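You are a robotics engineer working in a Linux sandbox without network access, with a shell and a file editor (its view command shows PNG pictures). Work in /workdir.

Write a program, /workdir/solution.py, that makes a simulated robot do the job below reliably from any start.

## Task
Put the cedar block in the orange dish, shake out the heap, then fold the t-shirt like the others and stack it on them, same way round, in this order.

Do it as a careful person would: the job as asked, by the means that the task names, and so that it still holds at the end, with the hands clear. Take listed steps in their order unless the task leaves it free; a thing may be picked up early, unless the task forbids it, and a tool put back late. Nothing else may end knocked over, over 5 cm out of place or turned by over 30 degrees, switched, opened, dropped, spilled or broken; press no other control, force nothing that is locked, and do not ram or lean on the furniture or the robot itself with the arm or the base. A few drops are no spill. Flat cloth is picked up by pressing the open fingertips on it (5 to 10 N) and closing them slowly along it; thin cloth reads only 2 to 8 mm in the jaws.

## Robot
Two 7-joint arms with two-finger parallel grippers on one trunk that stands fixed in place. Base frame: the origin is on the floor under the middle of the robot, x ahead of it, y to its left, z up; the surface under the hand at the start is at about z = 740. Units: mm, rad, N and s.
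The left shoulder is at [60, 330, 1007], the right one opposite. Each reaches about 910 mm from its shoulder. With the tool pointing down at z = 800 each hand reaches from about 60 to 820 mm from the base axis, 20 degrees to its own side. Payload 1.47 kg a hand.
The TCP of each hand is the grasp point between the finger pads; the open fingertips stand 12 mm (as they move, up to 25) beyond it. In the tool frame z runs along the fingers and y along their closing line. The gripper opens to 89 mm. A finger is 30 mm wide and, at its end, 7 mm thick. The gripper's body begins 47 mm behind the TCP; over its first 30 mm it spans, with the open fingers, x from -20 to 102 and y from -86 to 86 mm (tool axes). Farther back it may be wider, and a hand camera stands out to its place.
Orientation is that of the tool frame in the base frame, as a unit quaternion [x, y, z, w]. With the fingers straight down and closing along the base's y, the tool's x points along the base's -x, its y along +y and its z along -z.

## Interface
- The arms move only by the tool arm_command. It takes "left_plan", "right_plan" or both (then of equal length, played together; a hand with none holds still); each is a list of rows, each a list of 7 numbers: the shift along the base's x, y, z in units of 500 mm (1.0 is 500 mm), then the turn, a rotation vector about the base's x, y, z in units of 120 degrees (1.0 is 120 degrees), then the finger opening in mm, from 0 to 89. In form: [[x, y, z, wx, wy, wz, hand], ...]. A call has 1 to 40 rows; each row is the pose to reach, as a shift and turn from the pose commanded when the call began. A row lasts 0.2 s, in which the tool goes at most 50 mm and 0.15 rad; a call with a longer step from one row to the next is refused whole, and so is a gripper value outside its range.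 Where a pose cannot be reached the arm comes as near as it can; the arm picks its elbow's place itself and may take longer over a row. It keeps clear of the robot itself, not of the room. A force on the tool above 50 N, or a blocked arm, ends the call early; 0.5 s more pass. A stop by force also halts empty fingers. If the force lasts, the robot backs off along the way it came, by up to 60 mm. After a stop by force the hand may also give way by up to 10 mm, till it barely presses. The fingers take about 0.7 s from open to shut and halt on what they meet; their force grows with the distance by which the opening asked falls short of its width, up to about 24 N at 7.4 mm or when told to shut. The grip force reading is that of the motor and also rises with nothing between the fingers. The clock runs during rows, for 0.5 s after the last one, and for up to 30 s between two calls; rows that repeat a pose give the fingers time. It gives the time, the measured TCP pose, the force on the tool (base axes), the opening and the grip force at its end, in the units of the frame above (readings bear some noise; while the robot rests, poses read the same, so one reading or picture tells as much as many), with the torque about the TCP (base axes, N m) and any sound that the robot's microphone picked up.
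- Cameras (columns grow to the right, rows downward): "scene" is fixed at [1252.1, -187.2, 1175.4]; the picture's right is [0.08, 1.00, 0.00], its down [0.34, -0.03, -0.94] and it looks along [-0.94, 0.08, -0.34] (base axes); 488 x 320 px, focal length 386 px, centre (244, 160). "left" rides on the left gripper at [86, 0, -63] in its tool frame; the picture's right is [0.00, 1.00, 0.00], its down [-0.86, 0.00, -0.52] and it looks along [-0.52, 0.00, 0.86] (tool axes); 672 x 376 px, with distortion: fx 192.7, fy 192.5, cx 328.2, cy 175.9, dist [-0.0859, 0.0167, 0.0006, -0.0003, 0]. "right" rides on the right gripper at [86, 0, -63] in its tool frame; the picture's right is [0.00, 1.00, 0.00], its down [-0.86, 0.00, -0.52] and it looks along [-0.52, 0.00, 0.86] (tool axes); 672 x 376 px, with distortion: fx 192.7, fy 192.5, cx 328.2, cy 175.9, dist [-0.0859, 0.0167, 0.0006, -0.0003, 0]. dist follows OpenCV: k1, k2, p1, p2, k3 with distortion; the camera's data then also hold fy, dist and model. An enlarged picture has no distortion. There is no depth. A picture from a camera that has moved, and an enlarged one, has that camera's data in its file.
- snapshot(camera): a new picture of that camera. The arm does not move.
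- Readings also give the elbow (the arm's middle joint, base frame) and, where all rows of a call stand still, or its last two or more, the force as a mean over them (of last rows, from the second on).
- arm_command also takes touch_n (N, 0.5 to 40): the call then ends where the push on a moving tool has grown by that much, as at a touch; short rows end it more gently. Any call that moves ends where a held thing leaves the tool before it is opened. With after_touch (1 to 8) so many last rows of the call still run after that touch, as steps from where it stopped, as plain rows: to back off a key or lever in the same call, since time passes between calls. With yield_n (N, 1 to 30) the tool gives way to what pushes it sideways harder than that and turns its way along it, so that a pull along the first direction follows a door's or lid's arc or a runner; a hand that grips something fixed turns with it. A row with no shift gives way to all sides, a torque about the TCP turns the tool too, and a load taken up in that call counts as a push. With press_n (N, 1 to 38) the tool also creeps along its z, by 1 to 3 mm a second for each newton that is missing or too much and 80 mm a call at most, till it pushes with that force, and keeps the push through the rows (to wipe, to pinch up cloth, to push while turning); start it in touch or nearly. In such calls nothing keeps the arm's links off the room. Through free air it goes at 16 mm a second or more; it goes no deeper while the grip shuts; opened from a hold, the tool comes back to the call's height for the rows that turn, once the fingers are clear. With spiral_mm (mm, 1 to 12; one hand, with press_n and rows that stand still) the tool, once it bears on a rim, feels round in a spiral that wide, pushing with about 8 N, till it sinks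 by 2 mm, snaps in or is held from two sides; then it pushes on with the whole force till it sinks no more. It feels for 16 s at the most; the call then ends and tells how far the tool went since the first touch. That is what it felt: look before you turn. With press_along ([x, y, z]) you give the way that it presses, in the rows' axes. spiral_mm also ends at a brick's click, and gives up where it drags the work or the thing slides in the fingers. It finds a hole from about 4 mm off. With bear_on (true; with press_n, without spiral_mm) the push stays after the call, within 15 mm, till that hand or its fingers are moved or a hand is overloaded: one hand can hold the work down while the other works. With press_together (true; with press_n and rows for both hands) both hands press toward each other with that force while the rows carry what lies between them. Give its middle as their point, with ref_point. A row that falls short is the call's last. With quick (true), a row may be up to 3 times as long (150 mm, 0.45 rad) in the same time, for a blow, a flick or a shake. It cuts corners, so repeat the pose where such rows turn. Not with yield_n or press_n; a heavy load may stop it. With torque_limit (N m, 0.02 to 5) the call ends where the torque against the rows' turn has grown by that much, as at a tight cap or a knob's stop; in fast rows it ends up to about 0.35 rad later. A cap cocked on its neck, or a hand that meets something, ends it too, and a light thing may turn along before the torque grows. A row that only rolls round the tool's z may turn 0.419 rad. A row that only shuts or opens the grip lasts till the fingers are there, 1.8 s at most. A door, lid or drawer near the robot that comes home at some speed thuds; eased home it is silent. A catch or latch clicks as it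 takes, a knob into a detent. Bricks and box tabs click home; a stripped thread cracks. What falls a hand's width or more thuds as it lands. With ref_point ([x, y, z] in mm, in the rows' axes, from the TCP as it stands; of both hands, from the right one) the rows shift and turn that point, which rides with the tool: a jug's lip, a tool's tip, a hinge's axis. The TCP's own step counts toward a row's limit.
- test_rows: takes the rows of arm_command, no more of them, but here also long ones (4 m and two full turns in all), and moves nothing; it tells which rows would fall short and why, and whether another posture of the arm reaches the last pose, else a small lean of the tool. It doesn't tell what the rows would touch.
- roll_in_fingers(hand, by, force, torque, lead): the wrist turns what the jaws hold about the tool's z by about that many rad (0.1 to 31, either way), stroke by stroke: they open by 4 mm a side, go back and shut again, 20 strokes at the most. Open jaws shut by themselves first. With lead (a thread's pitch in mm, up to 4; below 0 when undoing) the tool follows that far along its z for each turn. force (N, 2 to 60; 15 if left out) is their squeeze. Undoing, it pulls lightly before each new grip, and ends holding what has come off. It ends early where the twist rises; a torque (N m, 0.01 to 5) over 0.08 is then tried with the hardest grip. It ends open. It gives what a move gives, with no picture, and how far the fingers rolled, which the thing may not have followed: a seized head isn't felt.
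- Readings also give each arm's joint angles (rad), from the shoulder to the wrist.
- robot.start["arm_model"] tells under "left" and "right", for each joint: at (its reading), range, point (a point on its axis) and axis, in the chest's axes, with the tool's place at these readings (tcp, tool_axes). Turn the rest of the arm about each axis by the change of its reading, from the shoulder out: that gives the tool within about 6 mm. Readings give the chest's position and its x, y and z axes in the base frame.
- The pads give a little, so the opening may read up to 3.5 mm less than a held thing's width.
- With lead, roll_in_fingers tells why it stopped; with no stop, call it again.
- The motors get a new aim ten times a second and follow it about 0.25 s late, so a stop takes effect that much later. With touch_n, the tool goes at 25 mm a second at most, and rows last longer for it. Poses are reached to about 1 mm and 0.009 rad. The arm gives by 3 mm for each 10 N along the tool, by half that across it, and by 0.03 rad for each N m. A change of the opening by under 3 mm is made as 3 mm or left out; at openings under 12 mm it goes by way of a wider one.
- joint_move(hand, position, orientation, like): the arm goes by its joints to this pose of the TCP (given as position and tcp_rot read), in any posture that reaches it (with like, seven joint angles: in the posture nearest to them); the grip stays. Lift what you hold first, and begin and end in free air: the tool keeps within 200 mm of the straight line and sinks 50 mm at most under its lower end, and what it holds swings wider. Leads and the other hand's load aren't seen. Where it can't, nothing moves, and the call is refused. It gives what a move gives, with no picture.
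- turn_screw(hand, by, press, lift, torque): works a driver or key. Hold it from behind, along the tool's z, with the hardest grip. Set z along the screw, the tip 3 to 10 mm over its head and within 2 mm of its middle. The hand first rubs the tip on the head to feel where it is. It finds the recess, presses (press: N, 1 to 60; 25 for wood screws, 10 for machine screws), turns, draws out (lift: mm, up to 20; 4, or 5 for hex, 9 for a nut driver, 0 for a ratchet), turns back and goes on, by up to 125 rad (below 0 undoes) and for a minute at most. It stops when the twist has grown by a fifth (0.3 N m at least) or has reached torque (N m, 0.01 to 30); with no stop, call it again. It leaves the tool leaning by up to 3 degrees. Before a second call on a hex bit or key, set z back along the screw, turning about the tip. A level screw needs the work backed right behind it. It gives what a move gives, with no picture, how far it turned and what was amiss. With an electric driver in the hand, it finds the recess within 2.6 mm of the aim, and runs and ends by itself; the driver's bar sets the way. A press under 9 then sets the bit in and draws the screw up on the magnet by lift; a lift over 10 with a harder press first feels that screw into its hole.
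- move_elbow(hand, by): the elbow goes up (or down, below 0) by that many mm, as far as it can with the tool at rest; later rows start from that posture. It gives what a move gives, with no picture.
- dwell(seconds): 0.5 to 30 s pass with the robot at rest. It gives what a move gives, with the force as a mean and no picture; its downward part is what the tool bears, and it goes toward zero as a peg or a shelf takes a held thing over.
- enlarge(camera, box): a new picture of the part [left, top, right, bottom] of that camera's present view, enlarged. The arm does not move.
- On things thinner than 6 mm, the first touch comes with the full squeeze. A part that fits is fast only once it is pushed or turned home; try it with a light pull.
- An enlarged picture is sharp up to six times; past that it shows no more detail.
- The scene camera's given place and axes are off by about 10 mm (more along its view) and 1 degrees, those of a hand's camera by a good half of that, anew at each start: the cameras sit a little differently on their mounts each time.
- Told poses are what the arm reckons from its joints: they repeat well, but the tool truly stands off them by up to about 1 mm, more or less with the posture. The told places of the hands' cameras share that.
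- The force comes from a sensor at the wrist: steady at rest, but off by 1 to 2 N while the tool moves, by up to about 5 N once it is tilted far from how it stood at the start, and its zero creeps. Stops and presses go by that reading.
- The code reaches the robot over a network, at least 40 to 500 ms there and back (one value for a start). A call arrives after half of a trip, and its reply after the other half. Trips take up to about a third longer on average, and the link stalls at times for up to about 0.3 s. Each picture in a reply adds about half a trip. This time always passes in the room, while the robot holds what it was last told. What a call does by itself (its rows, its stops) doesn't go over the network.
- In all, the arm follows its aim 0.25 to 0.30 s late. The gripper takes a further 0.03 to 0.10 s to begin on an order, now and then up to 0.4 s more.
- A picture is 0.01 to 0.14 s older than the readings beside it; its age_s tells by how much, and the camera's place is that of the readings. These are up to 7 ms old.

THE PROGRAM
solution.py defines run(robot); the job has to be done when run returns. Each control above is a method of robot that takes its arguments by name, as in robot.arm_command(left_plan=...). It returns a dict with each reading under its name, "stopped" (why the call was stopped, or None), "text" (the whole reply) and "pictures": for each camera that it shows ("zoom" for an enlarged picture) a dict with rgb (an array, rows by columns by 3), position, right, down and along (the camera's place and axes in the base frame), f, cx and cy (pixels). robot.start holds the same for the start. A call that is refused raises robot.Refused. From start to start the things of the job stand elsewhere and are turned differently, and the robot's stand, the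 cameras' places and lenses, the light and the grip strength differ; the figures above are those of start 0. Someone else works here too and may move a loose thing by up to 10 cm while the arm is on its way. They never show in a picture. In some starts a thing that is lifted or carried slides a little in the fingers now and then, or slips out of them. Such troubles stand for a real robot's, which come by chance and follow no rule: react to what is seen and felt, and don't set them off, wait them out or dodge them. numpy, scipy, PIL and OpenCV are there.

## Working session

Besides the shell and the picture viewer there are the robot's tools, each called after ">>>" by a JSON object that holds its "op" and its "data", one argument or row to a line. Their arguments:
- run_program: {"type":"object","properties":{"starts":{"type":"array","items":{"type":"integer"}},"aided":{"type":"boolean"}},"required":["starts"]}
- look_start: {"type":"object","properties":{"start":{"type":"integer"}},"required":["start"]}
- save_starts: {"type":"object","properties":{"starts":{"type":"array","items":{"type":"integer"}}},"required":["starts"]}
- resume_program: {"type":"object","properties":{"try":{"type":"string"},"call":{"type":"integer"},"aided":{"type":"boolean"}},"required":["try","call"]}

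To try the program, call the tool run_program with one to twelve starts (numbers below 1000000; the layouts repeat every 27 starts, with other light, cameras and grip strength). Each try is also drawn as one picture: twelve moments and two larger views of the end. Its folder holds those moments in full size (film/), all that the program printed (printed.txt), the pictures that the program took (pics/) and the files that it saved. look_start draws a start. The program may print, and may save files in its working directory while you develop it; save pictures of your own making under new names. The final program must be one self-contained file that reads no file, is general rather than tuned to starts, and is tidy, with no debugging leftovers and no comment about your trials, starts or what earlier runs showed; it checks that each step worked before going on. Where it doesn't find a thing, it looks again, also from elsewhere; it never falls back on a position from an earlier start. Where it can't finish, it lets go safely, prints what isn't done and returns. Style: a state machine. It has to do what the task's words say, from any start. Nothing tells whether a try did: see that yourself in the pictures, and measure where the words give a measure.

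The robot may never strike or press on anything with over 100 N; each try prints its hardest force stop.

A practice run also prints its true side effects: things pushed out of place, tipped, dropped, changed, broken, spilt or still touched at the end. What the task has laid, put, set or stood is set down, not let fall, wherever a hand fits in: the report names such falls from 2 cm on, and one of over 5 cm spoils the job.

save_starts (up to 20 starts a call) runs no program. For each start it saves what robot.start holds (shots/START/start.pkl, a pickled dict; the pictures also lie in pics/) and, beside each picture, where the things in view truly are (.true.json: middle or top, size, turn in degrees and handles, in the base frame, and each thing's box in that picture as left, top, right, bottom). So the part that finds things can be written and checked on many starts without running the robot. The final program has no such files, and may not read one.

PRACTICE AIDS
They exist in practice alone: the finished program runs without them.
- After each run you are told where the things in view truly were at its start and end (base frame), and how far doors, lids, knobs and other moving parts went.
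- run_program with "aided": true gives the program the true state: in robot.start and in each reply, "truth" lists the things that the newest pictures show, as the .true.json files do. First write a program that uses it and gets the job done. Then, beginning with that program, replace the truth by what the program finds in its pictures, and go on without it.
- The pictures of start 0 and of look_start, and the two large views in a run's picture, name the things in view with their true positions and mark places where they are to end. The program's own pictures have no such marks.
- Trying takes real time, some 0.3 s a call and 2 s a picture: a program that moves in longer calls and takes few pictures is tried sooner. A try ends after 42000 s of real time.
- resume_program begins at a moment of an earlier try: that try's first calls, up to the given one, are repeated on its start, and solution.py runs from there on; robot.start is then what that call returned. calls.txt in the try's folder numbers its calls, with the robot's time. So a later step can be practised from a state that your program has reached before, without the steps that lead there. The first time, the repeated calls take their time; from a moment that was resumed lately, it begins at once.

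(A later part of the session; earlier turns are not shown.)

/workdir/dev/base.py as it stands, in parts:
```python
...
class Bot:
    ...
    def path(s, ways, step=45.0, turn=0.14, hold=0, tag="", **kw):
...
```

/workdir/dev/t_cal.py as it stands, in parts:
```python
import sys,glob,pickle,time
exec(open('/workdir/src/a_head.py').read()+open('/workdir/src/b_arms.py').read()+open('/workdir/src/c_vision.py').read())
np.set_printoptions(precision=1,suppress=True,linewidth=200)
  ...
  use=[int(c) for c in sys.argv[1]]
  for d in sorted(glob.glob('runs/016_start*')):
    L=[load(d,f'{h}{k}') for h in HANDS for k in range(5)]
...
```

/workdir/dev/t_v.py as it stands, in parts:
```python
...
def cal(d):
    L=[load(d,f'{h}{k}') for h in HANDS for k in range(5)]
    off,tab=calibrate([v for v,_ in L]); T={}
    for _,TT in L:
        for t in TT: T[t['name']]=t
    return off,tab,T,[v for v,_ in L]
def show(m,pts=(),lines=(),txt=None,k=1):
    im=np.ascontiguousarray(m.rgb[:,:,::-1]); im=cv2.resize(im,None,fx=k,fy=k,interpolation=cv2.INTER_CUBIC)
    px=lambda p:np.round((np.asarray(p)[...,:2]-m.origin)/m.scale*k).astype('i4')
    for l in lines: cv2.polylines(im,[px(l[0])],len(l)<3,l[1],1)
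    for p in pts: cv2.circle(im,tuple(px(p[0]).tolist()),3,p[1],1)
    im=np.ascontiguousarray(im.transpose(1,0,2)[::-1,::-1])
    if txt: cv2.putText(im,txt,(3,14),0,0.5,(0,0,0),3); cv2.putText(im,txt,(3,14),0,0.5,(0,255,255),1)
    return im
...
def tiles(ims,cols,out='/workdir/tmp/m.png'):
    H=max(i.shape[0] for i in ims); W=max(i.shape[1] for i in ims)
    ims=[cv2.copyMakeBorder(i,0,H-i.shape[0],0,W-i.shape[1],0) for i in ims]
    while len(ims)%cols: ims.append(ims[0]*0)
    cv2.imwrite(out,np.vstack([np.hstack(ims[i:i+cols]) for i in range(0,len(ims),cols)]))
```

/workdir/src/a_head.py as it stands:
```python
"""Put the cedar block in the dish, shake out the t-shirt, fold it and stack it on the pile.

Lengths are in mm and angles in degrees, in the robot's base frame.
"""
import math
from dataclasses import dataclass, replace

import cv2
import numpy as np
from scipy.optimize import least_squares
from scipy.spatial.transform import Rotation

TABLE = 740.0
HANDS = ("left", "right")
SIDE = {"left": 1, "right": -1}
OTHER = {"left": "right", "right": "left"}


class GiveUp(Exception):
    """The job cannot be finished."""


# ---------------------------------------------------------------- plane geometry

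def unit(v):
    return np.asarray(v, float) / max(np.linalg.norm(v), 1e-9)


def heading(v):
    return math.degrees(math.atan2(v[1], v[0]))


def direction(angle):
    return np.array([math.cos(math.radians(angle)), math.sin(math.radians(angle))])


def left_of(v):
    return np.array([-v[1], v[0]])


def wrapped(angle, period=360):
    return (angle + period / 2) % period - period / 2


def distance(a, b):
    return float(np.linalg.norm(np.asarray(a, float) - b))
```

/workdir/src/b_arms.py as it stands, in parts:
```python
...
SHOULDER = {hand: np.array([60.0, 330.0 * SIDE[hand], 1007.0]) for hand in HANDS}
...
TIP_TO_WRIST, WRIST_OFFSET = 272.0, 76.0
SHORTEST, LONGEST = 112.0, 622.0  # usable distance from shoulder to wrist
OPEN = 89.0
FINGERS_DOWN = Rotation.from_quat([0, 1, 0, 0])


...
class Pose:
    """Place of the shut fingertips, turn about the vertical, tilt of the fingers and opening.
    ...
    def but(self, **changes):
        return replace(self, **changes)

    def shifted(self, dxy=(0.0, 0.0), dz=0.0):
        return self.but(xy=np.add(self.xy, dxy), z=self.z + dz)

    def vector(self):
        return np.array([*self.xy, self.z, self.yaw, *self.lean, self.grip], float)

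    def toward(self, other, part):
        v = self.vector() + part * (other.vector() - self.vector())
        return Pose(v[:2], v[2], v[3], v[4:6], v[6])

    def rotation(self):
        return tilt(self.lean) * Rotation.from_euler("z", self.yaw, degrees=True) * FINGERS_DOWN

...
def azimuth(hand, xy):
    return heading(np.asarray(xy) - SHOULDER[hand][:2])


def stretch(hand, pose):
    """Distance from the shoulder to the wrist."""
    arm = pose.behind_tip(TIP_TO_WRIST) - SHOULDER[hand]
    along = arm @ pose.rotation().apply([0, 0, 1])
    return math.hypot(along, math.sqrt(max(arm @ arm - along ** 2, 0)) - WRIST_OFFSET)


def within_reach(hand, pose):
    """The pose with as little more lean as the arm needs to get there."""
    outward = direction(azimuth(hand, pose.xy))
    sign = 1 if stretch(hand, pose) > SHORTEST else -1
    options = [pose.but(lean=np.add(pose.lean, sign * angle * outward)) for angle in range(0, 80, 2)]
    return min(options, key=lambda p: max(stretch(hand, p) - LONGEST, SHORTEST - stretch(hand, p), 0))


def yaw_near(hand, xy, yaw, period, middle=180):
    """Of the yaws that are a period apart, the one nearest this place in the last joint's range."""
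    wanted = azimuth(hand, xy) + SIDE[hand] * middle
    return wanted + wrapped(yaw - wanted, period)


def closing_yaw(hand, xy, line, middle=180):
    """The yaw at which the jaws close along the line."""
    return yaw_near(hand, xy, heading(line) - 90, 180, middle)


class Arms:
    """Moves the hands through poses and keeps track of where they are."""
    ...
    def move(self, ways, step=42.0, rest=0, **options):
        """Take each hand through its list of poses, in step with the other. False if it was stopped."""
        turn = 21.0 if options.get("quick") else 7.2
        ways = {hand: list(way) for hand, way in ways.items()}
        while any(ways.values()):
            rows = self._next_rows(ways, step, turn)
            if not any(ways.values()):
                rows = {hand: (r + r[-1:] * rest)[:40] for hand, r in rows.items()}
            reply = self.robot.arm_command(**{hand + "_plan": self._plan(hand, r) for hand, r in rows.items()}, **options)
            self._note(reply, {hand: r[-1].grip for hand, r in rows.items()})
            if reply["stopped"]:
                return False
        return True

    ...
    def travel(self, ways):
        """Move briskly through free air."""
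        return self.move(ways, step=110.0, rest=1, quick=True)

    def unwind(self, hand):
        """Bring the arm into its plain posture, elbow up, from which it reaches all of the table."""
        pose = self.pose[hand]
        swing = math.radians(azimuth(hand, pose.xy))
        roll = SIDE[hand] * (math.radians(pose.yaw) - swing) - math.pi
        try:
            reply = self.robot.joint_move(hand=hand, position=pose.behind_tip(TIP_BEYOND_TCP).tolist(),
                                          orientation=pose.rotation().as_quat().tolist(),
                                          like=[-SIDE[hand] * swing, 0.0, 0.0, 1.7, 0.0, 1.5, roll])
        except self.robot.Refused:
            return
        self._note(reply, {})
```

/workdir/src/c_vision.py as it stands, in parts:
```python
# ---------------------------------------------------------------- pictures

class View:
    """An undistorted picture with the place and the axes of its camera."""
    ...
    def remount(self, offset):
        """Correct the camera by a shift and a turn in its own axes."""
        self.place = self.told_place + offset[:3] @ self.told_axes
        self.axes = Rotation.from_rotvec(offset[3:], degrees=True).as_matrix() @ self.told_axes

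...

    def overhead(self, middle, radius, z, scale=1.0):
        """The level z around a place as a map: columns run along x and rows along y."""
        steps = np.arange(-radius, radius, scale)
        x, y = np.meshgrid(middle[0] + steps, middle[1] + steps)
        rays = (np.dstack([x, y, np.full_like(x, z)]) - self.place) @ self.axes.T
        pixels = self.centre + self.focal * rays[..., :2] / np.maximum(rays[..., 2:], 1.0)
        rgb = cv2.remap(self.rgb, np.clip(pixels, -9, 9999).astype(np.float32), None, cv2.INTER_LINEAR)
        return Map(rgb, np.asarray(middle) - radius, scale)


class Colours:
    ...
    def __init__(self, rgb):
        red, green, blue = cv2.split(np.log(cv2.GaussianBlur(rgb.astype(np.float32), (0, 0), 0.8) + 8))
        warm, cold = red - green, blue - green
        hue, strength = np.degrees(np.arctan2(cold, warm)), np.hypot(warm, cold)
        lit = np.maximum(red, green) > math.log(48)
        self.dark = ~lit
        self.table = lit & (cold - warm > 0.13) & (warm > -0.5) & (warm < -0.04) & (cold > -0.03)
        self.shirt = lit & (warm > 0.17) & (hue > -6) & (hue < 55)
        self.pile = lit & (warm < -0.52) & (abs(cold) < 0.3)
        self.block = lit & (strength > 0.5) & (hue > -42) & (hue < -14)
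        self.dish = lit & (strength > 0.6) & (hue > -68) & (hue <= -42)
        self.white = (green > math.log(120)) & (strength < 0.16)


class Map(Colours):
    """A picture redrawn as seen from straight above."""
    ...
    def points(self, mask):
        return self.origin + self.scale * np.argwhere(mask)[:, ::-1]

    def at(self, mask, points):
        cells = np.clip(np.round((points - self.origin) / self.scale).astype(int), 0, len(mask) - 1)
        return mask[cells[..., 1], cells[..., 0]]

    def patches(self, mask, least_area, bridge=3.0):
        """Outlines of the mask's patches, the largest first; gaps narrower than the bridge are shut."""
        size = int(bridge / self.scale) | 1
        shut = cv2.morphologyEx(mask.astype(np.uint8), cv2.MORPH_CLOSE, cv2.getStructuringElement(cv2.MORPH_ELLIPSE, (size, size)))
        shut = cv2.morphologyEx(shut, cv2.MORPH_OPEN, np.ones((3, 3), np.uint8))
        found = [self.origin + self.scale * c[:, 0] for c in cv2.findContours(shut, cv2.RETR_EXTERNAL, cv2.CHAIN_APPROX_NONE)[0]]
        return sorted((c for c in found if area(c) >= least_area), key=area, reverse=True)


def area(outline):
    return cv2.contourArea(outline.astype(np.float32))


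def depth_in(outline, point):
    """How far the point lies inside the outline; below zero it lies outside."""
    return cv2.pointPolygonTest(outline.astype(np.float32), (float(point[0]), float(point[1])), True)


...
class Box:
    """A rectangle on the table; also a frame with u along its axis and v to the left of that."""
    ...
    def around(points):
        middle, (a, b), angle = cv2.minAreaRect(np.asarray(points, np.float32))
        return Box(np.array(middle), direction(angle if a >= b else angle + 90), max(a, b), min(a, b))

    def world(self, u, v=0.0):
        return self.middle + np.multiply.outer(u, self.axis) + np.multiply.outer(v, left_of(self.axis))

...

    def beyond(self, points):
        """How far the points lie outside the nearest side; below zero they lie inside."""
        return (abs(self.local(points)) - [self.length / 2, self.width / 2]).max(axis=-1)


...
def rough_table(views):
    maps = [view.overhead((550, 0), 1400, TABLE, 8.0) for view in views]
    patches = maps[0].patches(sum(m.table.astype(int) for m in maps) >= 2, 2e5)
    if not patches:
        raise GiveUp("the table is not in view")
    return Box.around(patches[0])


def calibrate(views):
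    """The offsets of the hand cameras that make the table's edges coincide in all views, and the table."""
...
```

View /workdir/tmp/m.png

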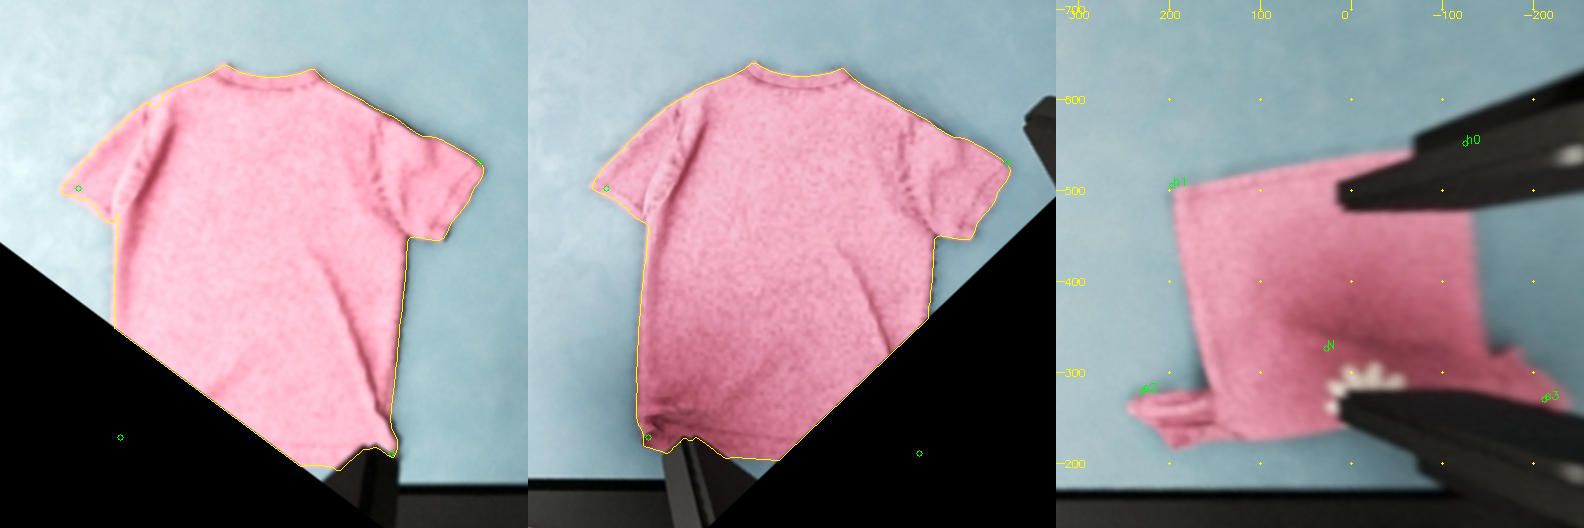

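```bash
cd /workdir; python3 - <<'E'
s=open('src/c_vision.py').read()
s=s.replace("self.shirt = lit & (warm > 0.17) & (hue > -6) & (hue < 55)","self.shirt = lit & (warm > 0.1) & (hue > -6) & (hue < 60)")
s=s.replace("        self.dark = ~lit\n","")
s=s.replace('''    def overhead(self, middle, radius, z, scale=1.0):
        """The level z around a place as a map: columns run along x and rows along y."""
        steps = np.arange(-radius, radius, scale)
        x, y = np.meshgrid(middle[0] + steps, middle[1] + steps)
        rays = (np.dstack([x, y, np.full_like(x, z)]) - self.place) @ self.axes.T
        pixels = self.centre + self.focal * rays[..., :2] / np.maximum(rays[..., 2:], 1.0)
        rgb = cv2.remap(self.rgb, np.clip(pixels, -9, 9999).astype(np.float32), None, cv2.INTER_LINEAR)
        return Map(rgb, np.asarray(middle) - radius, scale)
''','''    def pixels(self, points, z):
        rays = (np.insert(points, 2, z, axis=-1) - self.place) @ self.axes.T
        return self.centre + self.focal * rays[..., :2] / np.maximum(rays[..., 2:], 1.0)

    def shows_whole(self, outline, z):
        """Whether the outline keeps clear of the picture's frame and of the open fingers."""
        pixels = self.pixels(outline, z)
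        above_fingers = pixels[:, 1] < self.centre[1] + 0.19 * self.focal
        return bool(((pixels > 4).all(axis=1) & (pixels[:, 0] < self.rgb.shape[1] - 5) & above_fingers).all())

    def overhead(self, middle, radius, z, scale=1.0):
        """The level z around a place as a map: columns run along x and rows along y."""
        steps = np.arange(-radius, radius, scale)
        pixels = self.pixels(np.dstack(np.meshgrid(middle[0] + steps, middle[1] + steps)), z)
        rgb = cv2.remap(self.rgb, np.clip(pixels, -9, 9999).astype(np.float32), None, cv2.INTER_LINEAR)
        return Map(rgb, np.asarray(middle) - radius, scale)
''')
s=s.replace('''    def at(self, mask, points):
        cells = np.clip(np.round((points - self.origin) / self.scale).astype(int), 0, len(mask) - 1)
        return mask[cells[..., 1], cells[..., 0]]

    def patches(self, mask, least_area, bridge=3.0):
        """Outlines of the mask's patches, the largest first; gaps narrower than the bridge are shut."""
        size = int(bridge / self.scale) | 1
        shut = cv2.morphologyEx(mask.astype(np.uint8), cv2.MORPH_CLOSE, cv2.getStructuringElement(cv2.MORPH_ELLIPSE, (size, size)))
        shut = cv2.morphologyEx(shut, cv2.MORPH_OPEN, np.ones((3, 3), np.uint8))
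        found = [self.origin + self.scale * c[:, 0] for c in cv2.findContours(shut, cv2.RETR_EXTERNAL, cv2.CHAIN_APPROX_NONE)[0]]
        return sorted((c for c in found if area(c) >= least_area), key=area, reverse=True)
''','''    def within(self, outline):
        cells = np.round((outline - self.origin) / self.scale).astype(np.int32)
        return cv2.fillPoly(np.zeros(self.rgb.shape[:2], np.uint8), [cells], 1) > 0

    def patches(self, mask, least_area, gap=3.0, thin=3.0):
        """Outlines of the mask's patches, the largest first, without narrow gaps and thin parts."""
        mask = mask.astype(np.uint8)
        for operation, size in ((cv2.MORPH_CLOSE, gap), (cv2.MORPH_OPEN, thin)):
            mask = cv2.morphologyEx(mask, operation, cv2.getStructuringElement(cv2.MORPH_ELLIPSE, (int(size / self.scale) | 1,) * 2))
        found = [self.origin + self.scale * c[:, 0] for c in cv2.findContours(mask, cv2.RETR_EXTERNAL, cv2.CHAIN_APPROX_NONE)[0]]
        return sorted((c for c in found if area(c) >= least_area), key=area, reverse=True)
''')
s=s.replace('''    def beyond(self, points):''','''    def corners(self, margin=0.0):
        return self.world(np.array([1, 1, -1, -1]) * (self.length / 2 + margin), np.array([1, -1, -1, 1]) * (self.width / 2 + margin))

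    def beyond(self, points):''')
s=s.replace("maps[0].patches(sum(m.table.astype(int) for m in maps) >= 2, 2e5)","maps[0].patches(sum(m.table.astype(int) for m in maps) >= 2, 2e5, thin=24)")
open('src/c_vision.py','w').write(s)

s=open('src/b_arms.py').read()
s=s.replace('''def within_reach(hand, pose):
    """The pose with as little more lean as the arm needs to get there."""
    outward = direction(azimuth(hand, pose.xy))
    sign = 1 if stretch(hand, pose) > SHORTEST else -1
    options = [pose.but(lean=np.add(pose.lean, sign * angle * outward)) for angle in range(0, 80, 2)]
    return min(options, key=lambda p: max(stretch(hand, p) - LONGEST, SHORTEST - stretch(hand, p), 0))
''','''def out_of_reach(hand, pose):
    length = stretch(hand, pose)
    return max(length - LONGEST, SHORTEST - length, 0)


def within_reach(hand, pose, line=None):
    """The pose with as little more lean as the arm needs to get there, along the line if one is given."""
    line = direction(azimuth(hand, pose.xy)) if line is None else line
    options = (pose.but(lean=np.add(pose.lean, angle * line)) for angle in sorted(range(-70, 71, 2), key=abs))
    return min(options, key=lambda option: out_of_reach(hand, option))


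def nearer_hand(*places):
    return min(HANDS, key=lambda hand: max(distance(xy, SHOULDER[hand][:2]) for xy in places))
''').replace("112.0, 622.0","112.0, 625.0")
s=s.replace('''        ways = {hand: list(way) for hand, way in ways.items()}
''','''        ways = {hand: [within_reach(hand, pose) for pose in way] for hand, way in ways.items()}
''')
s=s.replace('''    def unwind(self, hand):''','''    def approach(self, goals):
        """Rise clear of all things, cross over and come to the given poses from above."""
        self.travel({hand: [self.pose[hand].but(z=max(self.pose[hand].z, CLEAR))] * 2 + [goal.but(z=max(goal.z, CLEAR))]
                     for hand, goal in goals.items()})
        if any(goal.z < CLEAR for goal in goals.values()):
            self.move({hand: [goal] for hand, goal in goals.items()})

    def parked(self, hand):
        return Pose(np.array([300.0, 540.0 * SIDE[hand]]), 1130.0, 200.0 * SIDE[hand], grip=OPEN)

    def make_room(self, *working):
        """Park the hands that have nothing to do."""
        idle = [hand for hand in HANDS if hand not in working and distance(self.pose[hand].xy, self.parked(hand).xy) > 20]
        if idle:
            self.approach({hand: self.parked(hand) for hand in idle})

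    def holding(self, *hands):
        return all(self.width(hand) > 0.8 for hand in hands)

    def unwind(self, hand):''').replace("OPEN = 89.0\n","OPEN = 89.0\nCLEAR = 900.0                   # the fingers pass over all things at this height\n")
open('src/b_arms.py','w').write(s)
E
cat > src/d_things.py <<'E'
# ---------------------------------------------------------------- things

BLOCK_HEIGHT = 20.0
# Half the outline of the flat t-shirt: u runs from the hem to the collar, v to the side.
HEM_CORNER, ARMPIT, CUFF_LOW, CUFF_TIP = np.array([(0.0, 159.0), (252.0, 160.0), (255.0, 200.0), (333.0, 241.0)])
SHOULDER_POINT, COLLAR_TIP, NAPE = np.array([(390.0, 128.0), (433.0, 52.0), (422.0, 0.0)])


def find_dish(view, near):
    top = view.overhead(near, 200, TABLE + 11)
    for outline in top.patches(top.dish | top.block, 1500, gap=7):
        box = Box.around(outline)
        if 100 < box.length < 140 and 72 < box.width < 108 and (top.dish & top.within(outline)).sum() > 500:
            return box
    return None


def find_block(view, near, support):
    top = view.overhead(near, 200, support + 0.6 * BLOCK_HEIGHT)
    for outline in top.patches(top.block, 600, thin=15):
        box = Box.around(outline)
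        if box.length < 100 and box.width < 58 and view.shows_whole(outline, support):
            return box
    return None


def find_pile(view, near, level):
    """The pile's top shirt, with the axis pointing to its collar, away from its print."""
    top = view.overhead(near, 260, level - 5)
    for outline in top.patches(top.pile, 20000, gap=7)[:1]:
        box = Box.around(outline)
        white = top.points(top.white & top.within(outline))
        if len(white) > 300 and view.shows_whole(outline, level) and box.length > box.width + 10:
            return replace(box, axis=-box.axis * np.sign(np.median(box.local(white)[:, 0])))
    return None


class Cloth:
    """The t-shirt as it is seen from above."""

    def __init__(self, top, outline):
        self.top, self.outline = top, outline
        self.inside = top.within(outline)
        self.middle = top.points(self.inside).mean(axis=0)
        self.shows_print = (top.white & self.inside & ~top.shirt).sum() * top.scale ** 2 > 600

    @staticmethod
    def find(view, near, level):
        top = view.overhead(near, 460, level, 1.5)
        for outline in top.patches(top.shirt, 8000, gap=8)[:1]:
            if view.shows_whole(outline, level):
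                return Cloth(top, outline)
        return None

    def hull(self):
        return cv2.convexHull(self.outline.astype(np.float32), returnPoints=False)[:, 0]

    def farthest_corners(self):
        """Indices of the two points of the outline that lie farthest apart, by hand."""
        hull = self.hull()
        gaps = np.linalg.norm(self.outline[hull, None] - self.outline[hull], axis=2)
        pair = hull[list(np.unravel_index(gaps.argmax(), gaps.shape))]
        return dict(zip(HANDS, sorted(pair, key=lambda i: -self.outline[i] @ (0.3, 1.0))))

    def edges_at(self, index):
        """The two edges that leave a corner, each as its direction and how far it runs straight."""
        edges = []
        for way in (1, -1):
            run = np.roll(self.outline, -index, axis=0)[::way][2:] - self.outline[index]
            reach = np.linalg.norm(run, axis=1)
            along = unit(run[np.argmax(reach > 30)])
            edges.append((along, reach[np.argmax(abs(run @ left_of(along)) > 10)]))
        return edges

    def hem(self):
        """The hem as a frame with its axis pointing into the shirt, if it lies straight with both corners free."""
        best, least = None, 45.0
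        hull = np.sort(self.hull())
        for i in hull:
            run = np.roll(self.outline, -i, axis=0)
            for j in (hull - i) % len(run):
                width = distance(run[0], run[j])
                if not 270 < width < 345 or j * self.top.scale > 1.4 * width:
                    continue
                across = left_of(unit(run[j] - run[0]))
                frame = Box((run[0] + run[j]) / 2, across * np.sign(across @ (self.middle - run[0])), 0.0, width)
                sides = np.array([self.sides(frame, u, 15) for u in (40, 100)])
                fault = np.percentile(abs(frame.local(run[:j])[:, 0]), 90) + abs(abs(sides) - width / 2).max()
                fault += 0.2 * abs(width - 2 * HEM_CORNER[1])
                if fault < least:
                    best, least = frame, fault
        return best

    def sides(self, frame, u, span=20):
        """The v of the left and the right border around a place along the frame's axis."""
        local = frame.local(self.outline)
        near = local[abs(local[:, 0] - u) < span, 1]
        if len(near) < 2:
            return 0.0, 0.0
        middle = (near.max() + near.min()) / 2
        return float(np.median(near[near >= middle])), float(np.median(near[near <= middle]))

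    def ends(self, frame, v=0.0, span=25):
        """The u of the near and the far border around a place across the frame's axis."""
        right, left = self.sides(Box(frame.middle, left_of(frame.axis)), v, span)
        return -right, -left

    def lying_open(self):
        """The frame of the shirt, from the middle of its hem to its collar, if its body lies flat."""
        def strewn(*corners):
            return np.vstack([np.linspace(a, b, int(distance(a, b) / 12), endpoint=False) for a, b in zip(corners, corners[1:])])

        half = np.vstack([strewn((0, 0), HEM_CORNER, ARMPIT - (30, 0)), strewn(SHOULDER_POINT, COLLAR_TIP, NAPE)])
        pattern = np.vstack([half, half * (1, -1)])
        nearest = cKDTree(self.outline)

        def misses(x):
            return nearest.query(Box(x[:2], direction(x[2])).world(*pattern.T))[0]

        guesses = [np.array([*(self.middle - 215 * direction(a)), a]) for a in range(0, 360, 8)]
        guesses = sorted(guesses, key=lambda x: misses(x).mean())[:4]
        fit = min((least_squares(misses, x, loss="soft_l1", f_scale=4, diff_step=1e-3) for x in guesses), key=lambda f: f.cost)
        if fit.fun.mean() > 8 or np.percentile(fit.fun, 95) > 24:
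            return None
        return Box(fit.x[:2], direction(fit.x[2]))

    def cuff(self, frame, side):
        """The tip of a sleeve and the direction of its cuff, if the sleeve lies out."""
        local = frame.local(self.outline) * (1, side)
        index = int(np.argmax(local @ (0.2, 1.0) - 1000 * (local[:, 0] < 200)))
        if local[index, 1] < ARMPIT[1] + 30:
            return None
        along = min((edge for edge, _ in self.edges_at(index)), key=lambda edge: edge @ frame.axis)
        return self.outline[index], along


class Eyes:
    """Looks for things with the hand cameras."""

    CAMERA_FROM_TIP = np.array([86.0, 0.0, -88.0])
    CLEAR_VIEW_TILT = 14.0        # between the fingers and the middle of what they leave free
    WIDE, CLOSE = [0, 0, 672, 376], [104, 0, 568, 261]

    def __init__(self, robot, arms):
        self.robot, self.arms = robot, arms
        self.offsets = {hand: np.zeros(6) for hand in HANDS}
        self.table, self.wide_views = None, []

    def vantage(self, hand, target, height, yaw):
        """A pose from which the camera sees the target from as nearly above as the arm allows."""
        outward = direction(azimuth(hand, target))
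        for back in range(0, 700, 20):
            lean = math.degrees(math.atan2(back, height)) * outward - self.CLEAR_VIEW_TILT * direction(yaw)
            pose = Pose(target - back * outward, TABLE + height, yaw_near(hand, target, yaw, 360), lean, OPEN)
            offset = pose.rotation().apply(self.CAMERA_FROM_TIP)
            pose = pose.shifted(-offset[:2], -offset[2])
            if stretch(hand, pose) < LONGEST:
                break
        return pose

    def picture(self, hand, box):
        view = View(hand, self.robot.enlarge(camera=hand, box=box)["pictures"]["zoom"])
        view.remount(self.offsets[hand])
        return view

    def sweep(self):
        """Take wide views of all the table, from several places and sides."""
        def stand(hand, x, y, height, turn):
            target = np.array([x, y * SIDE[hand]])
            return self.vantage(hand, target, height, azimuth(hand, target) + SIDE[hand] * turn)

        self.wide_views = []
        for place in ((560, 330, 520, 180), (330, 330, 480, 270), (480, 600, 480, 180)):
            self.arms.approach({hand: stand(hand, *place) for hand in HANDS})
            self.wide_views += [self.picture(hand, self.WIDE) for hand in HANDS]
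        for hand in HANDS:
            self.arms.make_room(hand)
            for place in ((520, 60, 520, 180), (380, 60, 380, 70)):
                self.arms.approach({hand: stand(hand, *place)})
                self.wide_views.append(self.picture(hand, self.WIDE))

    def survey(self):
        self.sweep()
        self.offsets, self.table = calibrate(self.wide_views)

    def spot(self, colour, views):
        """Roughly where the largest patch of a colour lies on the table, by the view nearest above it."""
        found = []
        for view in views:
            top = view.overhead(self.table.middle, 700, TABLE + 20, 4.0)
            patches = [p for p in top.patches(getattr(top, colour), 600, gap=12, thin=12) if self.table.beyond(p.mean(axis=0)) < 40]
            found += [(distance(p.mean(axis=0), view.place[:2]) / area(p) ** 0.25, p.mean(axis=0)) for p in patches[:1]]
        return min(found, key=lambda entry: entry[0])[1] if found else None

    def locate(self, colour, find, near=None, height=420.0, hand=None):
        """Look closely at a thing; where it isn't seen well, look again from elsewhere."""
        near = self.spot(colour, self.wide_views) if near is None else near
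        for turn, higher in ((0, 0), (0, 60), (50, 40), (-50, 40), (0, 100)):
            if near is None:
                self.sweep()
                near = self.spot(colour, self.wide_views)
            if near is None:
                break
            looking = hand if hand and not higher else nearer_hand(near)
            self.arms.make_room(looking)
            self.arms.approach({looking: self.vantage(looking, near, height + higher, 180 + turn)})
            thing = find(self.picture(looking, self.CLOSE), near)
            if thing is not None:
                return thing
            near = self.spot(colour, [self.picture(looking, self.WIDE)])
        raise GiveUp(f"the {colour} was not found")


E
sed -i 's/^from scipy.spatial.transform import Rotation/from scipy.spatial import cKDTree\nfrom scipy.spatial.transform import Rotation/' src/a_head.py
cat > src/e_job.py <<'E'
# ---------------------------------------------------------------- handling cloth

PINCH_OPENING = 40.0
EDGE_INSET = 9.0                               # the outer finger lands beside the cloth
GRIP_DEPTH = EDGE_INSET + PINCH_OPENING / 2    # this much of an edge ends up between the jaws
FOLD_AT_SHOULDER, FOLD_AT_HEM = 100.0, 72.0    # half widths at which the sides are turned in
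CUFF_OFFSET = 35.0
HEM_FIRST = False
HEM_SHORT_OF_COLLAR = 35.0
SCOOP_TILT, SCOOP_DEPTH = 35.0, 22.0


def tip_recess(opening):
    """How far the fingertips draw back as they open."""
    return float(np.interp(opening, [30, 45, 60, 75, 89], [0.0, 1.6, 4.0, 7.8, 12.9]))


def pinch_pose(hand, place, closing, middle=180, level=TABLE + 2):
    """Open fingertips on either side of a place. They lean, across the closing line, only if the arm needs it."""
    upright = Pose(place, level, closing_yaw(hand, place, closing, middle), grip=PINCH_OPENING)
    pose = upright
    for _ in range(2):
        lean = within_reach(hand, pose.but(lean=(0, 0)), left_of(closing)).lean
        angle = math.radians(np.linalg.norm(lean))
        # A leaning finger lands on its corner, half its width from its middle.
        pose = upright.but(lean=lean).shifted(15 * min(1.0, angle / 0.2) * math.cos(angle) * unit(lean), 15 * math.sin(angle))
    return pose


def corner_pinch(hand, cloth, index):
    """A pinch of a corner: over its longer edge, or else as the arm gets there most upright."""
    tip = cloth.outline[index]
    edges = sorted(cloth.edges_at(index), key=lambda edge: -edge[1])
    inward = unit(edges[0][0] + edges[1][0])
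    options = []
    for along, _ in edges:
        across = left_of(along) * np.sign(left_of(along) @ inward)
        options.append(pinch_pose(hand, tip + 20 * along + 8 * across, across))
    options.append(pinch_pose(hand, tip + 27 * inward, left_of(direction(azimuth(hand, tip)))))
    return min(zip(options, (0, 14, 10)), key=lambda o: np.linalg.norm(o[0].lean) + o[1] + out_of_reach(hand, o[0]))[0]


def mirrored(point, on_line, along):
    across = left_of(along)
    return point - 2 * across * (across @ (point - on_line))


def arc(start, end, height):
    """Poses on a half ellipse from one pose over to another."""
    count = max(6, int(distance(start.xy, end.xy) / 21))
    parts = np.arange(1, count + 1) / count
    return [start.toward(end, t).but(xy=start.toward(end, (1 - math.cos(math.pi * t)) / 2).xy).shifted(dz=height * math.sin(math.pi * t))
            for t in parts]


class Hands:
    """What the hands do with cloth."""

    def __init__(self, arms):
        self.arms = arms

    def pinch(self, poses):
        """Press the open fingertips on the cloth and close them along it. True if every hand has cloth."""
        self.arms.make_room(*poses)
        self.arms.approach({hand: pose.shifted(dz=40) for hand, pose in poses.items()})
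        self.arms.move({hand: [pose.shifted(dz=20), pose.shifted(dz=8), pose] for hand, pose in poses.items()})
        self.arms.move({hand: [self.arms.pose[hand].but(grip=pose.grip * part) for part in (1, 0.8, 0.6, 0.4, 0.2, 0, 0)]
                        for hand, pose in poses.items()}, press_n=7, press_along=[0, 0, -1])
        if self.arms.holding(*poses):
            return True
        self.let_go(list(poses), np.zeros(2))
        return False

    def let_go(self, hands, onward, length=40.0):
        """Open a little and stroke the end of the cloth flat on the way out."""
        def way(pose):
            return [pose, pose.shifted(0.5 * length * onward), pose.shifted(length * onward, 6), pose.shifted((length + 8) * onward, 45)]

        self.arms.move({hand: way(self.arms.pose[hand].but(grip=22.0)) for hand in hands}, step=22)

    def turn_in(self, pose, hand, inward, natural, natural_inward, on_line, along, land=16.0):
        """Pinch an edge and lay it over a fold line, where its natural place has its mirror image."""
        if not self.pinch({hand: pose}):
            return False
        goal = mirrored(natural + PINCH_OPENING / 2 * natural_inward, on_line, along)
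        onward = -mirrored(natural_inward, np.zeros(2), along)
        turn = wrapped(heading(-onward) - heading(inward), 180)
        start = self.arms.pose[hand].but(z=pose.z)
        end = Pose(goal, TABLE + land, start.yaw + turn, -20 * onward)
        self.arms.move({hand: arc(start, within_reach(hand, end), 0.35 * distance(start.xy, goal))})
        held = self.arms.holding(hand)
        self.let_go([hand], onward)
        return held

    def scoop(self, hand, edge, inward, yaw):
        """Slide the lower finger under a folded edge and close on all its layers."""
        sine, cosine = math.sin(math.radians(SCOOP_TILT)), math.cos(math.radians(SCOOP_TILT))

        def pose(depth, opening, lift=0.0):
            return Pose(edge + (depth + opening / 2 * cosine) * inward, TABLE + (opening / 2 + 7) * sine + lift, yaw,
                        SCOOP_TILT * inward, opening)

        self.arms.make_room(hand)
        self.arms.approach({hand: pose(-16, 36, 12)})
        self.arms.move({hand: [pose(-16, 36, -8)]}, step=4, touch_n=2)
        lift = self.arms.pose[hand].z - pose(0, 36).z
        self.arms.move({hand: [pose(SCOOP_DEPTH, 36, lift)]}, step=10)
        closing = [pose(SCOOP_DEPTH, opening, lift + 1) for opening in (28, 20, 12)]
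        self.arms.move({hand: closing + [pose(SCOOP_DEPTH, 6, lift + 1).but(grip=0.0)]}, rest=1)
        return self.arms.holding(hand)

    def spread(self, hand, place, across, level):
        """Smooth out a pleat by opening the fingertips on it."""
        pose = Pose(place, level + 30, closing_yaw(hand, place, across), grip=30.0)
        self.arms.approach({hand: pose})
        self.arms.move({hand: [pose.but(z=level)]}, step=5, touch_n=2)
        touch = self.arms.pose[hand]
        self.arms.move({hand: [touch.but(grip=g).shifted(dz=-tip_recess(g)) for g in np.linspace(38, OPEN, 7)]
                        + [touch.but(grip=OPEN).shifted(dz=dz) for dz in (15, 55)]})


# ---------------------------------------------------------------- the job

class Job:
    """The state machine. Each state looks, acts, and returns the state that comes next."""

    STEPS = ("putting the block in the dish", "shaking out the heap", "folding the t-shirt", "stacking the t-shirt")
    TRIES = 6

    def __init__(self, robot):
        self.arms = Arms(robot)
        self.hands = Hands(self.arms)
        self.eyes = Eyes(robot, self.arms)
        self.steps_done = 0
        self.pile_level = TABLE + 46
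        self.pile = self.dish = self.block = self.shirt_at = self.frame = None

    def run(self, state):
        visits = Counter()
        while state is not None:
            visits[state] += 1
            if visits[state] > self.TRIES:
                raise GiveUp(f"{state.__name__.replace('_', ' ')} failed too often")
            state = state()

    # What several states need.

    def see_pile(self):
        self.pile = self.eyes.locate("pile", lambda view, near: find_pile(view, near, self.pile_level), self.pile and self.pile.middle)

    def see_shirt(self, level=TABLE + 3, height=560.0, hand=None):
        cloth = self.eyes.locate("shirt", lambda view, near: Cloth.find(view, near, level), self.shirt_at, height, hand)
        self.shirt_at = cloth.middle
        return cloth

    def near_end(self, margin):
        """The x nearest to the robot at which cloth is laid."""
        return max(self.eyes.table.corners()[:, 0].min() + margin, 235.0)

    def lane(self, *parts):
        """The y nearest the robot's middle at which parts (x from, x to, half width) lie free on the table."""
        ys = np.arange(-600.0, 600.0, 5)
        sides = self.eyes.table.corners()[:, 1]
        room = np.minimum(ys - sides.min(), sides.max() - ys) - max(part[2] for part in parts) + 15
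        for corners in (self.pile.corners(25), self.dish.corners()):
            low, high = corners.min(axis=0), corners.max(axis=0)
            for start, end, half in parts:
                if start < high[0] and end > low[0]:
                    room = np.minimum(room, np.maximum(low[1] - ys, ys - high[1]) - half)
        return ys[np.argmin(abs(ys) + 20 * np.maximum(30 - room, 0))]

    def abreast(self, x, y, z, half_span):
        """Both hands side by side, with their jaws closing along x."""
        poses = {}
        for hand in HANDS:
            xy = np.array([x, y + SIDE[hand] * half_span])
            yaw = self.arms.pose[hand].yaw
            poses[hand] = Pose(xy, z, 90.0 * SIDE[hand] * (1 if abs(yaw - azimuth(hand, xy) * 0.5) < 200 else 3))
        return poses

    def both(self, *stations, **options):
        self.arms.move({hand: [station[hand] for station in stations] for hand in HANDS}, **options)

    def shake(self, dx, dz):
        rest = dict(self.arms.pose)
        flick = {hand: pose.shifted((dx, 0), dz) for hand, pose in rest.items()}
        self.both(flick, rest, flick, rest, rest, step=135, quick=True)

    # The states.

    def survey(self):
        for hand in HANDS:
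            self.arms.unwind(hand)
        self.eyes.survey()
        self.see_pile()
        return self.find_block

    def find_block(self):
        def on_its_support(view, near):
            block = find_block(view, near, self.pile_level)
            if block and self.pile.beyond(block.middle) < 10:
                return block, self.pile_level
            block = find_block(view, near, TABLE + 3)
            return block and (block, TABLE + 3)

        self.dish = self.eyes.locate("dish", find_dish, self.dish and self.dish.middle, 380.0)
        self.block, self.support = self.eyes.locate("block", on_its_support, self.block and self.block.middle, 380.0)
        if self.dish.beyond(self.block.corners()).max() < 0:
            self.steps_done = 1
            self.see_pile()
            return self.take_heap
        return self.move_block

    def move_block(self):
        arms, block, dish = self.arms, self.block, self.dish
        hand = nearer_hand(block.middle, dish.middle)
        grip = Pose(block.middle, self.support + BLOCK_HEIGHT + 12, closing_yaw(hand, block.middle, left_of(block.axis)), grip=block.width + 24)
        arms.make_room(hand)
        arms.approach({hand: grip})
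        arms.move({hand: [grip.but(z=self.support - 15)]}, step=5, touch_n=2)
        touched = arms.pose[hand].z + tip_recess(grip.grip)
        if touched > self.support + 0.6 * BLOCK_HEIGHT:
            return self.find_block
        held = grip.but(z=touched + 4, grip=max(block.width - 16, 0))
        arms.move({hand: [held.but(grip=grip.grip), held]}, rest=2)
        if arms.width(hand) < held.grip + 3:
            arms.move({hand: [held.but(grip=grip.grip)]})
            return self.find_block
        if self.support > TABLE + BLOCK_HEIGHT:
            self.pile_level = touched
        yaw = held.yaw + wrapped(heading(dish.axis) - heading(block.axis), 180)
        over = held.but(xy=dish.middle, z=self.pile_level + 20, yaw=yaw_near(hand, dish.middle, yaw, 180, 180))
        if arms.move({hand: [held.but(z=over.z), over, over.but(z=TABLE + 26)]}):
            arms.move({hand: [over.but(z=TABLE)]}, step=4, touch_n=3)
            self.block = replace(block, middle=dish.middle)
        free = arms.pose[hand].but(grip=min(arms.width(hand) + 11, OPEN))
        arms.move({hand: [free, free, free.shifted(dz=40)]})
        return self.find_block

    def take_heap(self):
        """Pinch the two corners of the heap that lie farthest apart."""
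        cloth = self.see_shirt(TABLE + 2, 480.0)
        corners = cloth.farthest_corners()
        poses = {hand: corner_pinch(hand, cloth, corners[hand]) for hand in HANDS}
        for hand in HANDS:
            if np.linalg.norm(poses[hand].lean) > 26 and nearer_hand(poses[hand].xy) != hand:
                self.hand_over(corner_pinch(OTHER[hand], cloth, corners[hand]), hand)
                return self.take_heap
        return self.shake_out if self.hands.pinch(poses) else self.take_heap

    def hand_over(self, pose, taker):
        """Draw a corner along the table to where the other hand gets at it."""
        giver = OTHER[taker]
        if self.hands.pinch({giver: pose}):
            onward = unit(SHOULDER[taker][:2] - pose.xy)
            end = pose.but(xy=SHOULDER[taker][:2] - 760 * onward, z=TABLE + 5, lean=(0, 0), grip=0.0)
            self.arms.move({giver: [pose.but(grip=0.0).shifted(10 * onward, 25), end.shifted(-15 * onward, 20), end]}, step=35)
            self.hands.let_go([giver], onward, 25.0)

    def shake_out(self):
        """Lift the shirt by the two corners, pull them apart, shake it and draw it out over the table."""
        arms, x = self.arms, self.near_end(45)
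        y = self.lane((x - 40, x + 140, 250), (x, x + 430, 170))
        start = dict(arms.pose)
        half = max(distance(start["left"].xy, start["right"].xy) / 2, 180.0)
        up = self.abreast(x + 300, y, 1080.0, half)
        halfway = {hand: start[hand].toward(up[hand], 0.4).but(z=960.0) for hand in HANDS}
        self.both({hand: pose.shifted(dz=70) for hand, pose in start.items()}, halfway, up)
        if arms.holding(*HANDS):
            self.both({hand: arms.pose[hand].shifted((0, SIDE[hand] * (300 - half))) for hand in HANDS}, step=5, touch_n=3)
            half = distance(arms.pose["left"].xy, arms.pose["right"].xy) / 2 - 5
            self.both(self.abreast(x + 330, y, 1075.0, half))
            self.shake(0, 110)
        self.both(*(self.abreast(x + dx, y, z, half) for dx, z in ((400, 1050), (60, 800), (0, 760))))
        self.hands.let_go(HANDS, np.array([-1.0, 0.0]), 20.0)
        self.shirt_at = np.array([x + 140, y])
        return self.judge_shirt

    def judge_shirt(self):
        """See how the shirt lies and choose what it needs next."""
        self.cloth = self.see_shirt()
        self.frame = self.cloth.lying_open()
        if self.frame and not self.cloth.shows_print and all(self.cloth.cuff(self.frame, side) for side in (1, -1)):
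            self.steps_done = 2
            return self.fold_sides
        self.frame = self.cloth.hem() or self.frame and replace(self.frame, width=2 * HEM_CORNER[1])
        return self.lay_flat if self.frame else self.take_heap

    def hem_pinches(self, cloth, hem, inset, middle):
        """A pinch for each hand near one end of a hem."""
        places = []
        for side in (1, -1):
            v = side * (hem.width / 2 - inset)
            while depth_in(cloth.outline, hem.world(EDGE_INSET + 12, v)) < 10 and abs(v) > 62:
                v -= 3 * side
            places.append(hem.world(cloth.ends(hem, v, 10)[0] + EDGE_INSET, v))
        places.sort(key=lambda place: -place[1])
        return {hand: pinch_pose(hand, place, hem.axis, middle, TABLE + 3) for hand, place in zip(HANDS, places)}

    def lay_flat(self):
        """Hang the shirt by its hem, shake it and lay it on its front."""
        arms, x = self.arms, self.near_end(30)
        poses = self.hem_pinches(self.cloth, self.frame, 18, 150)
        if not self.hands.pinch(poses):
            return self.judge_shirt
        y = self.lane((x + 230, x + 400, 245), (x, x + 500, 175))
        half = distance(poses["left"].xy, poses["right"].xy) / 2 - 2
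        start = dict(arms.pose)
        up = self.abreast(x + 360, y, 1215.0, half)
        halfway = {hand: start[hand].toward(up[hand], 0.5).shifted(50 * self.frame.axis) for hand in HANDS}
        self.both({hand: pose.shifted(dz=55) for hand, pose in start.items()}, halfway, up)
        self.shake(-60, 0)
        stations = ((500, 1195), (390, 1095), (280, 995), (170, 893), (75, 800), (GRIP_DEPTH + 12, 760), (GRIP_DEPTH, 746))
        self.both(*(self.abreast(x + dx, y, z, half) for dx, z in stations))
        self.hands.let_go(HANDS, np.array([-1.0, 0.0]))
        self.shirt_at = np.array([x + 220, y])
        return self.judge_shirt

    def fold_sides(self):
        """Turn each side in by its cuff."""
        frame, cloth = self.frame, self.cloth
        for side in (-1, 1):
            on_line = frame.world(SHOULDER_POINT[0], side * FOLD_AT_SHOULDER)
            along = unit(on_line - frame.world(0, side * FOLD_AT_HEM))
            if HEM_FIRST:
                inward = -side * left_of(frame.axis)
                edge = cloth.sides(frame, 30)[side < 0]
                place = frame.world(25, edge) + EDGE_INSET * inward
                hand = nearer_hand(place)
                self.hands.turn_in(pinch_pose(hand, place, inward), hand, inward, frame.world(25, side * HEM_CORNER[1]) + EDGE_INSET * inward, inward, on_line, along, 10.0)
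                cloth = self.see_shirt(hand=hand)
            cuff = cloth.cuff(frame, side)
            if cuff is None:
                return self.judge_shirt
            tip, down_cuff = cuff
            inward = left_of(down_cuff) * np.sign(left_of(down_cuff) @ (frame.world(400) - tip))
            place = tip + CUFF_OFFSET * down_cuff + EDGE_INSET * inward
            natural_tip, natural_low = (frame.world(u, side * v) for u, v in (CUFF_TIP, CUFF_LOW))
            natural_inward = side * left_of(unit(natural_low - natural_tip))
            natural = natural_tip + CUFF_OFFSET * unit(natural_low - natural_tip) + EDGE_INSET * natural_inward
            hand = nearer_hand(place, mirrored(natural, on_line, along))
            if not self.hands.turn_in(pinch_pose(hand, place, inward), hand, inward, natural, natural_inward, on_line, along):
                return self.judge_shirt
            cloth = self.see_shirt(TABLE + 6, hand=hand)
        self.cloth = cloth
        return self.fold_in_half

    def fold_in_half(self):
        """Lay the hem over to just short of the collar."""
        cloth, frame = self.cloth, self.frame
        left, right = cloth.sides(frame, 35)
        hem = Box(frame.world(0, (left + right) / 2), frame.axis, 0.0, left - right)
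        poses = self.hem_pinches(cloth, hem, 22, 270)
        if not self.hands.pinch(poses):
            self.cloth = self.see_shirt(TABLE + 6)
            return self.fold_in_half
        collar = frame.local(cloth.outline)[:, 0].max()
        goal = frame.world(collar - HEM_SHORT_OF_COLLAR - GRIP_DEPTH, np.mean(cloth.sides(frame, 350)))
        half = distance(poses["left"].xy, poses["right"].xy) / 2
        ways = {}
        for hand, pose in poses.items():
            end = pose.but(xy=goal + np.sign(hem.local(pose.xy)[1]) * half * left_of(frame.axis), z=TABLE + 26, lean=(0, 0), grip=0.0)
            ways[hand] = arc(pose.but(grip=0.0), within_reach(hand, end), 125.0)
        count = min(map(len, ways.values()))
        self.arms.move({hand: way[-count:] for hand, way in ways.items()})
        self.hands.let_go(HANDS, frame.axis)
        self.shirt_at = frame.world(320)
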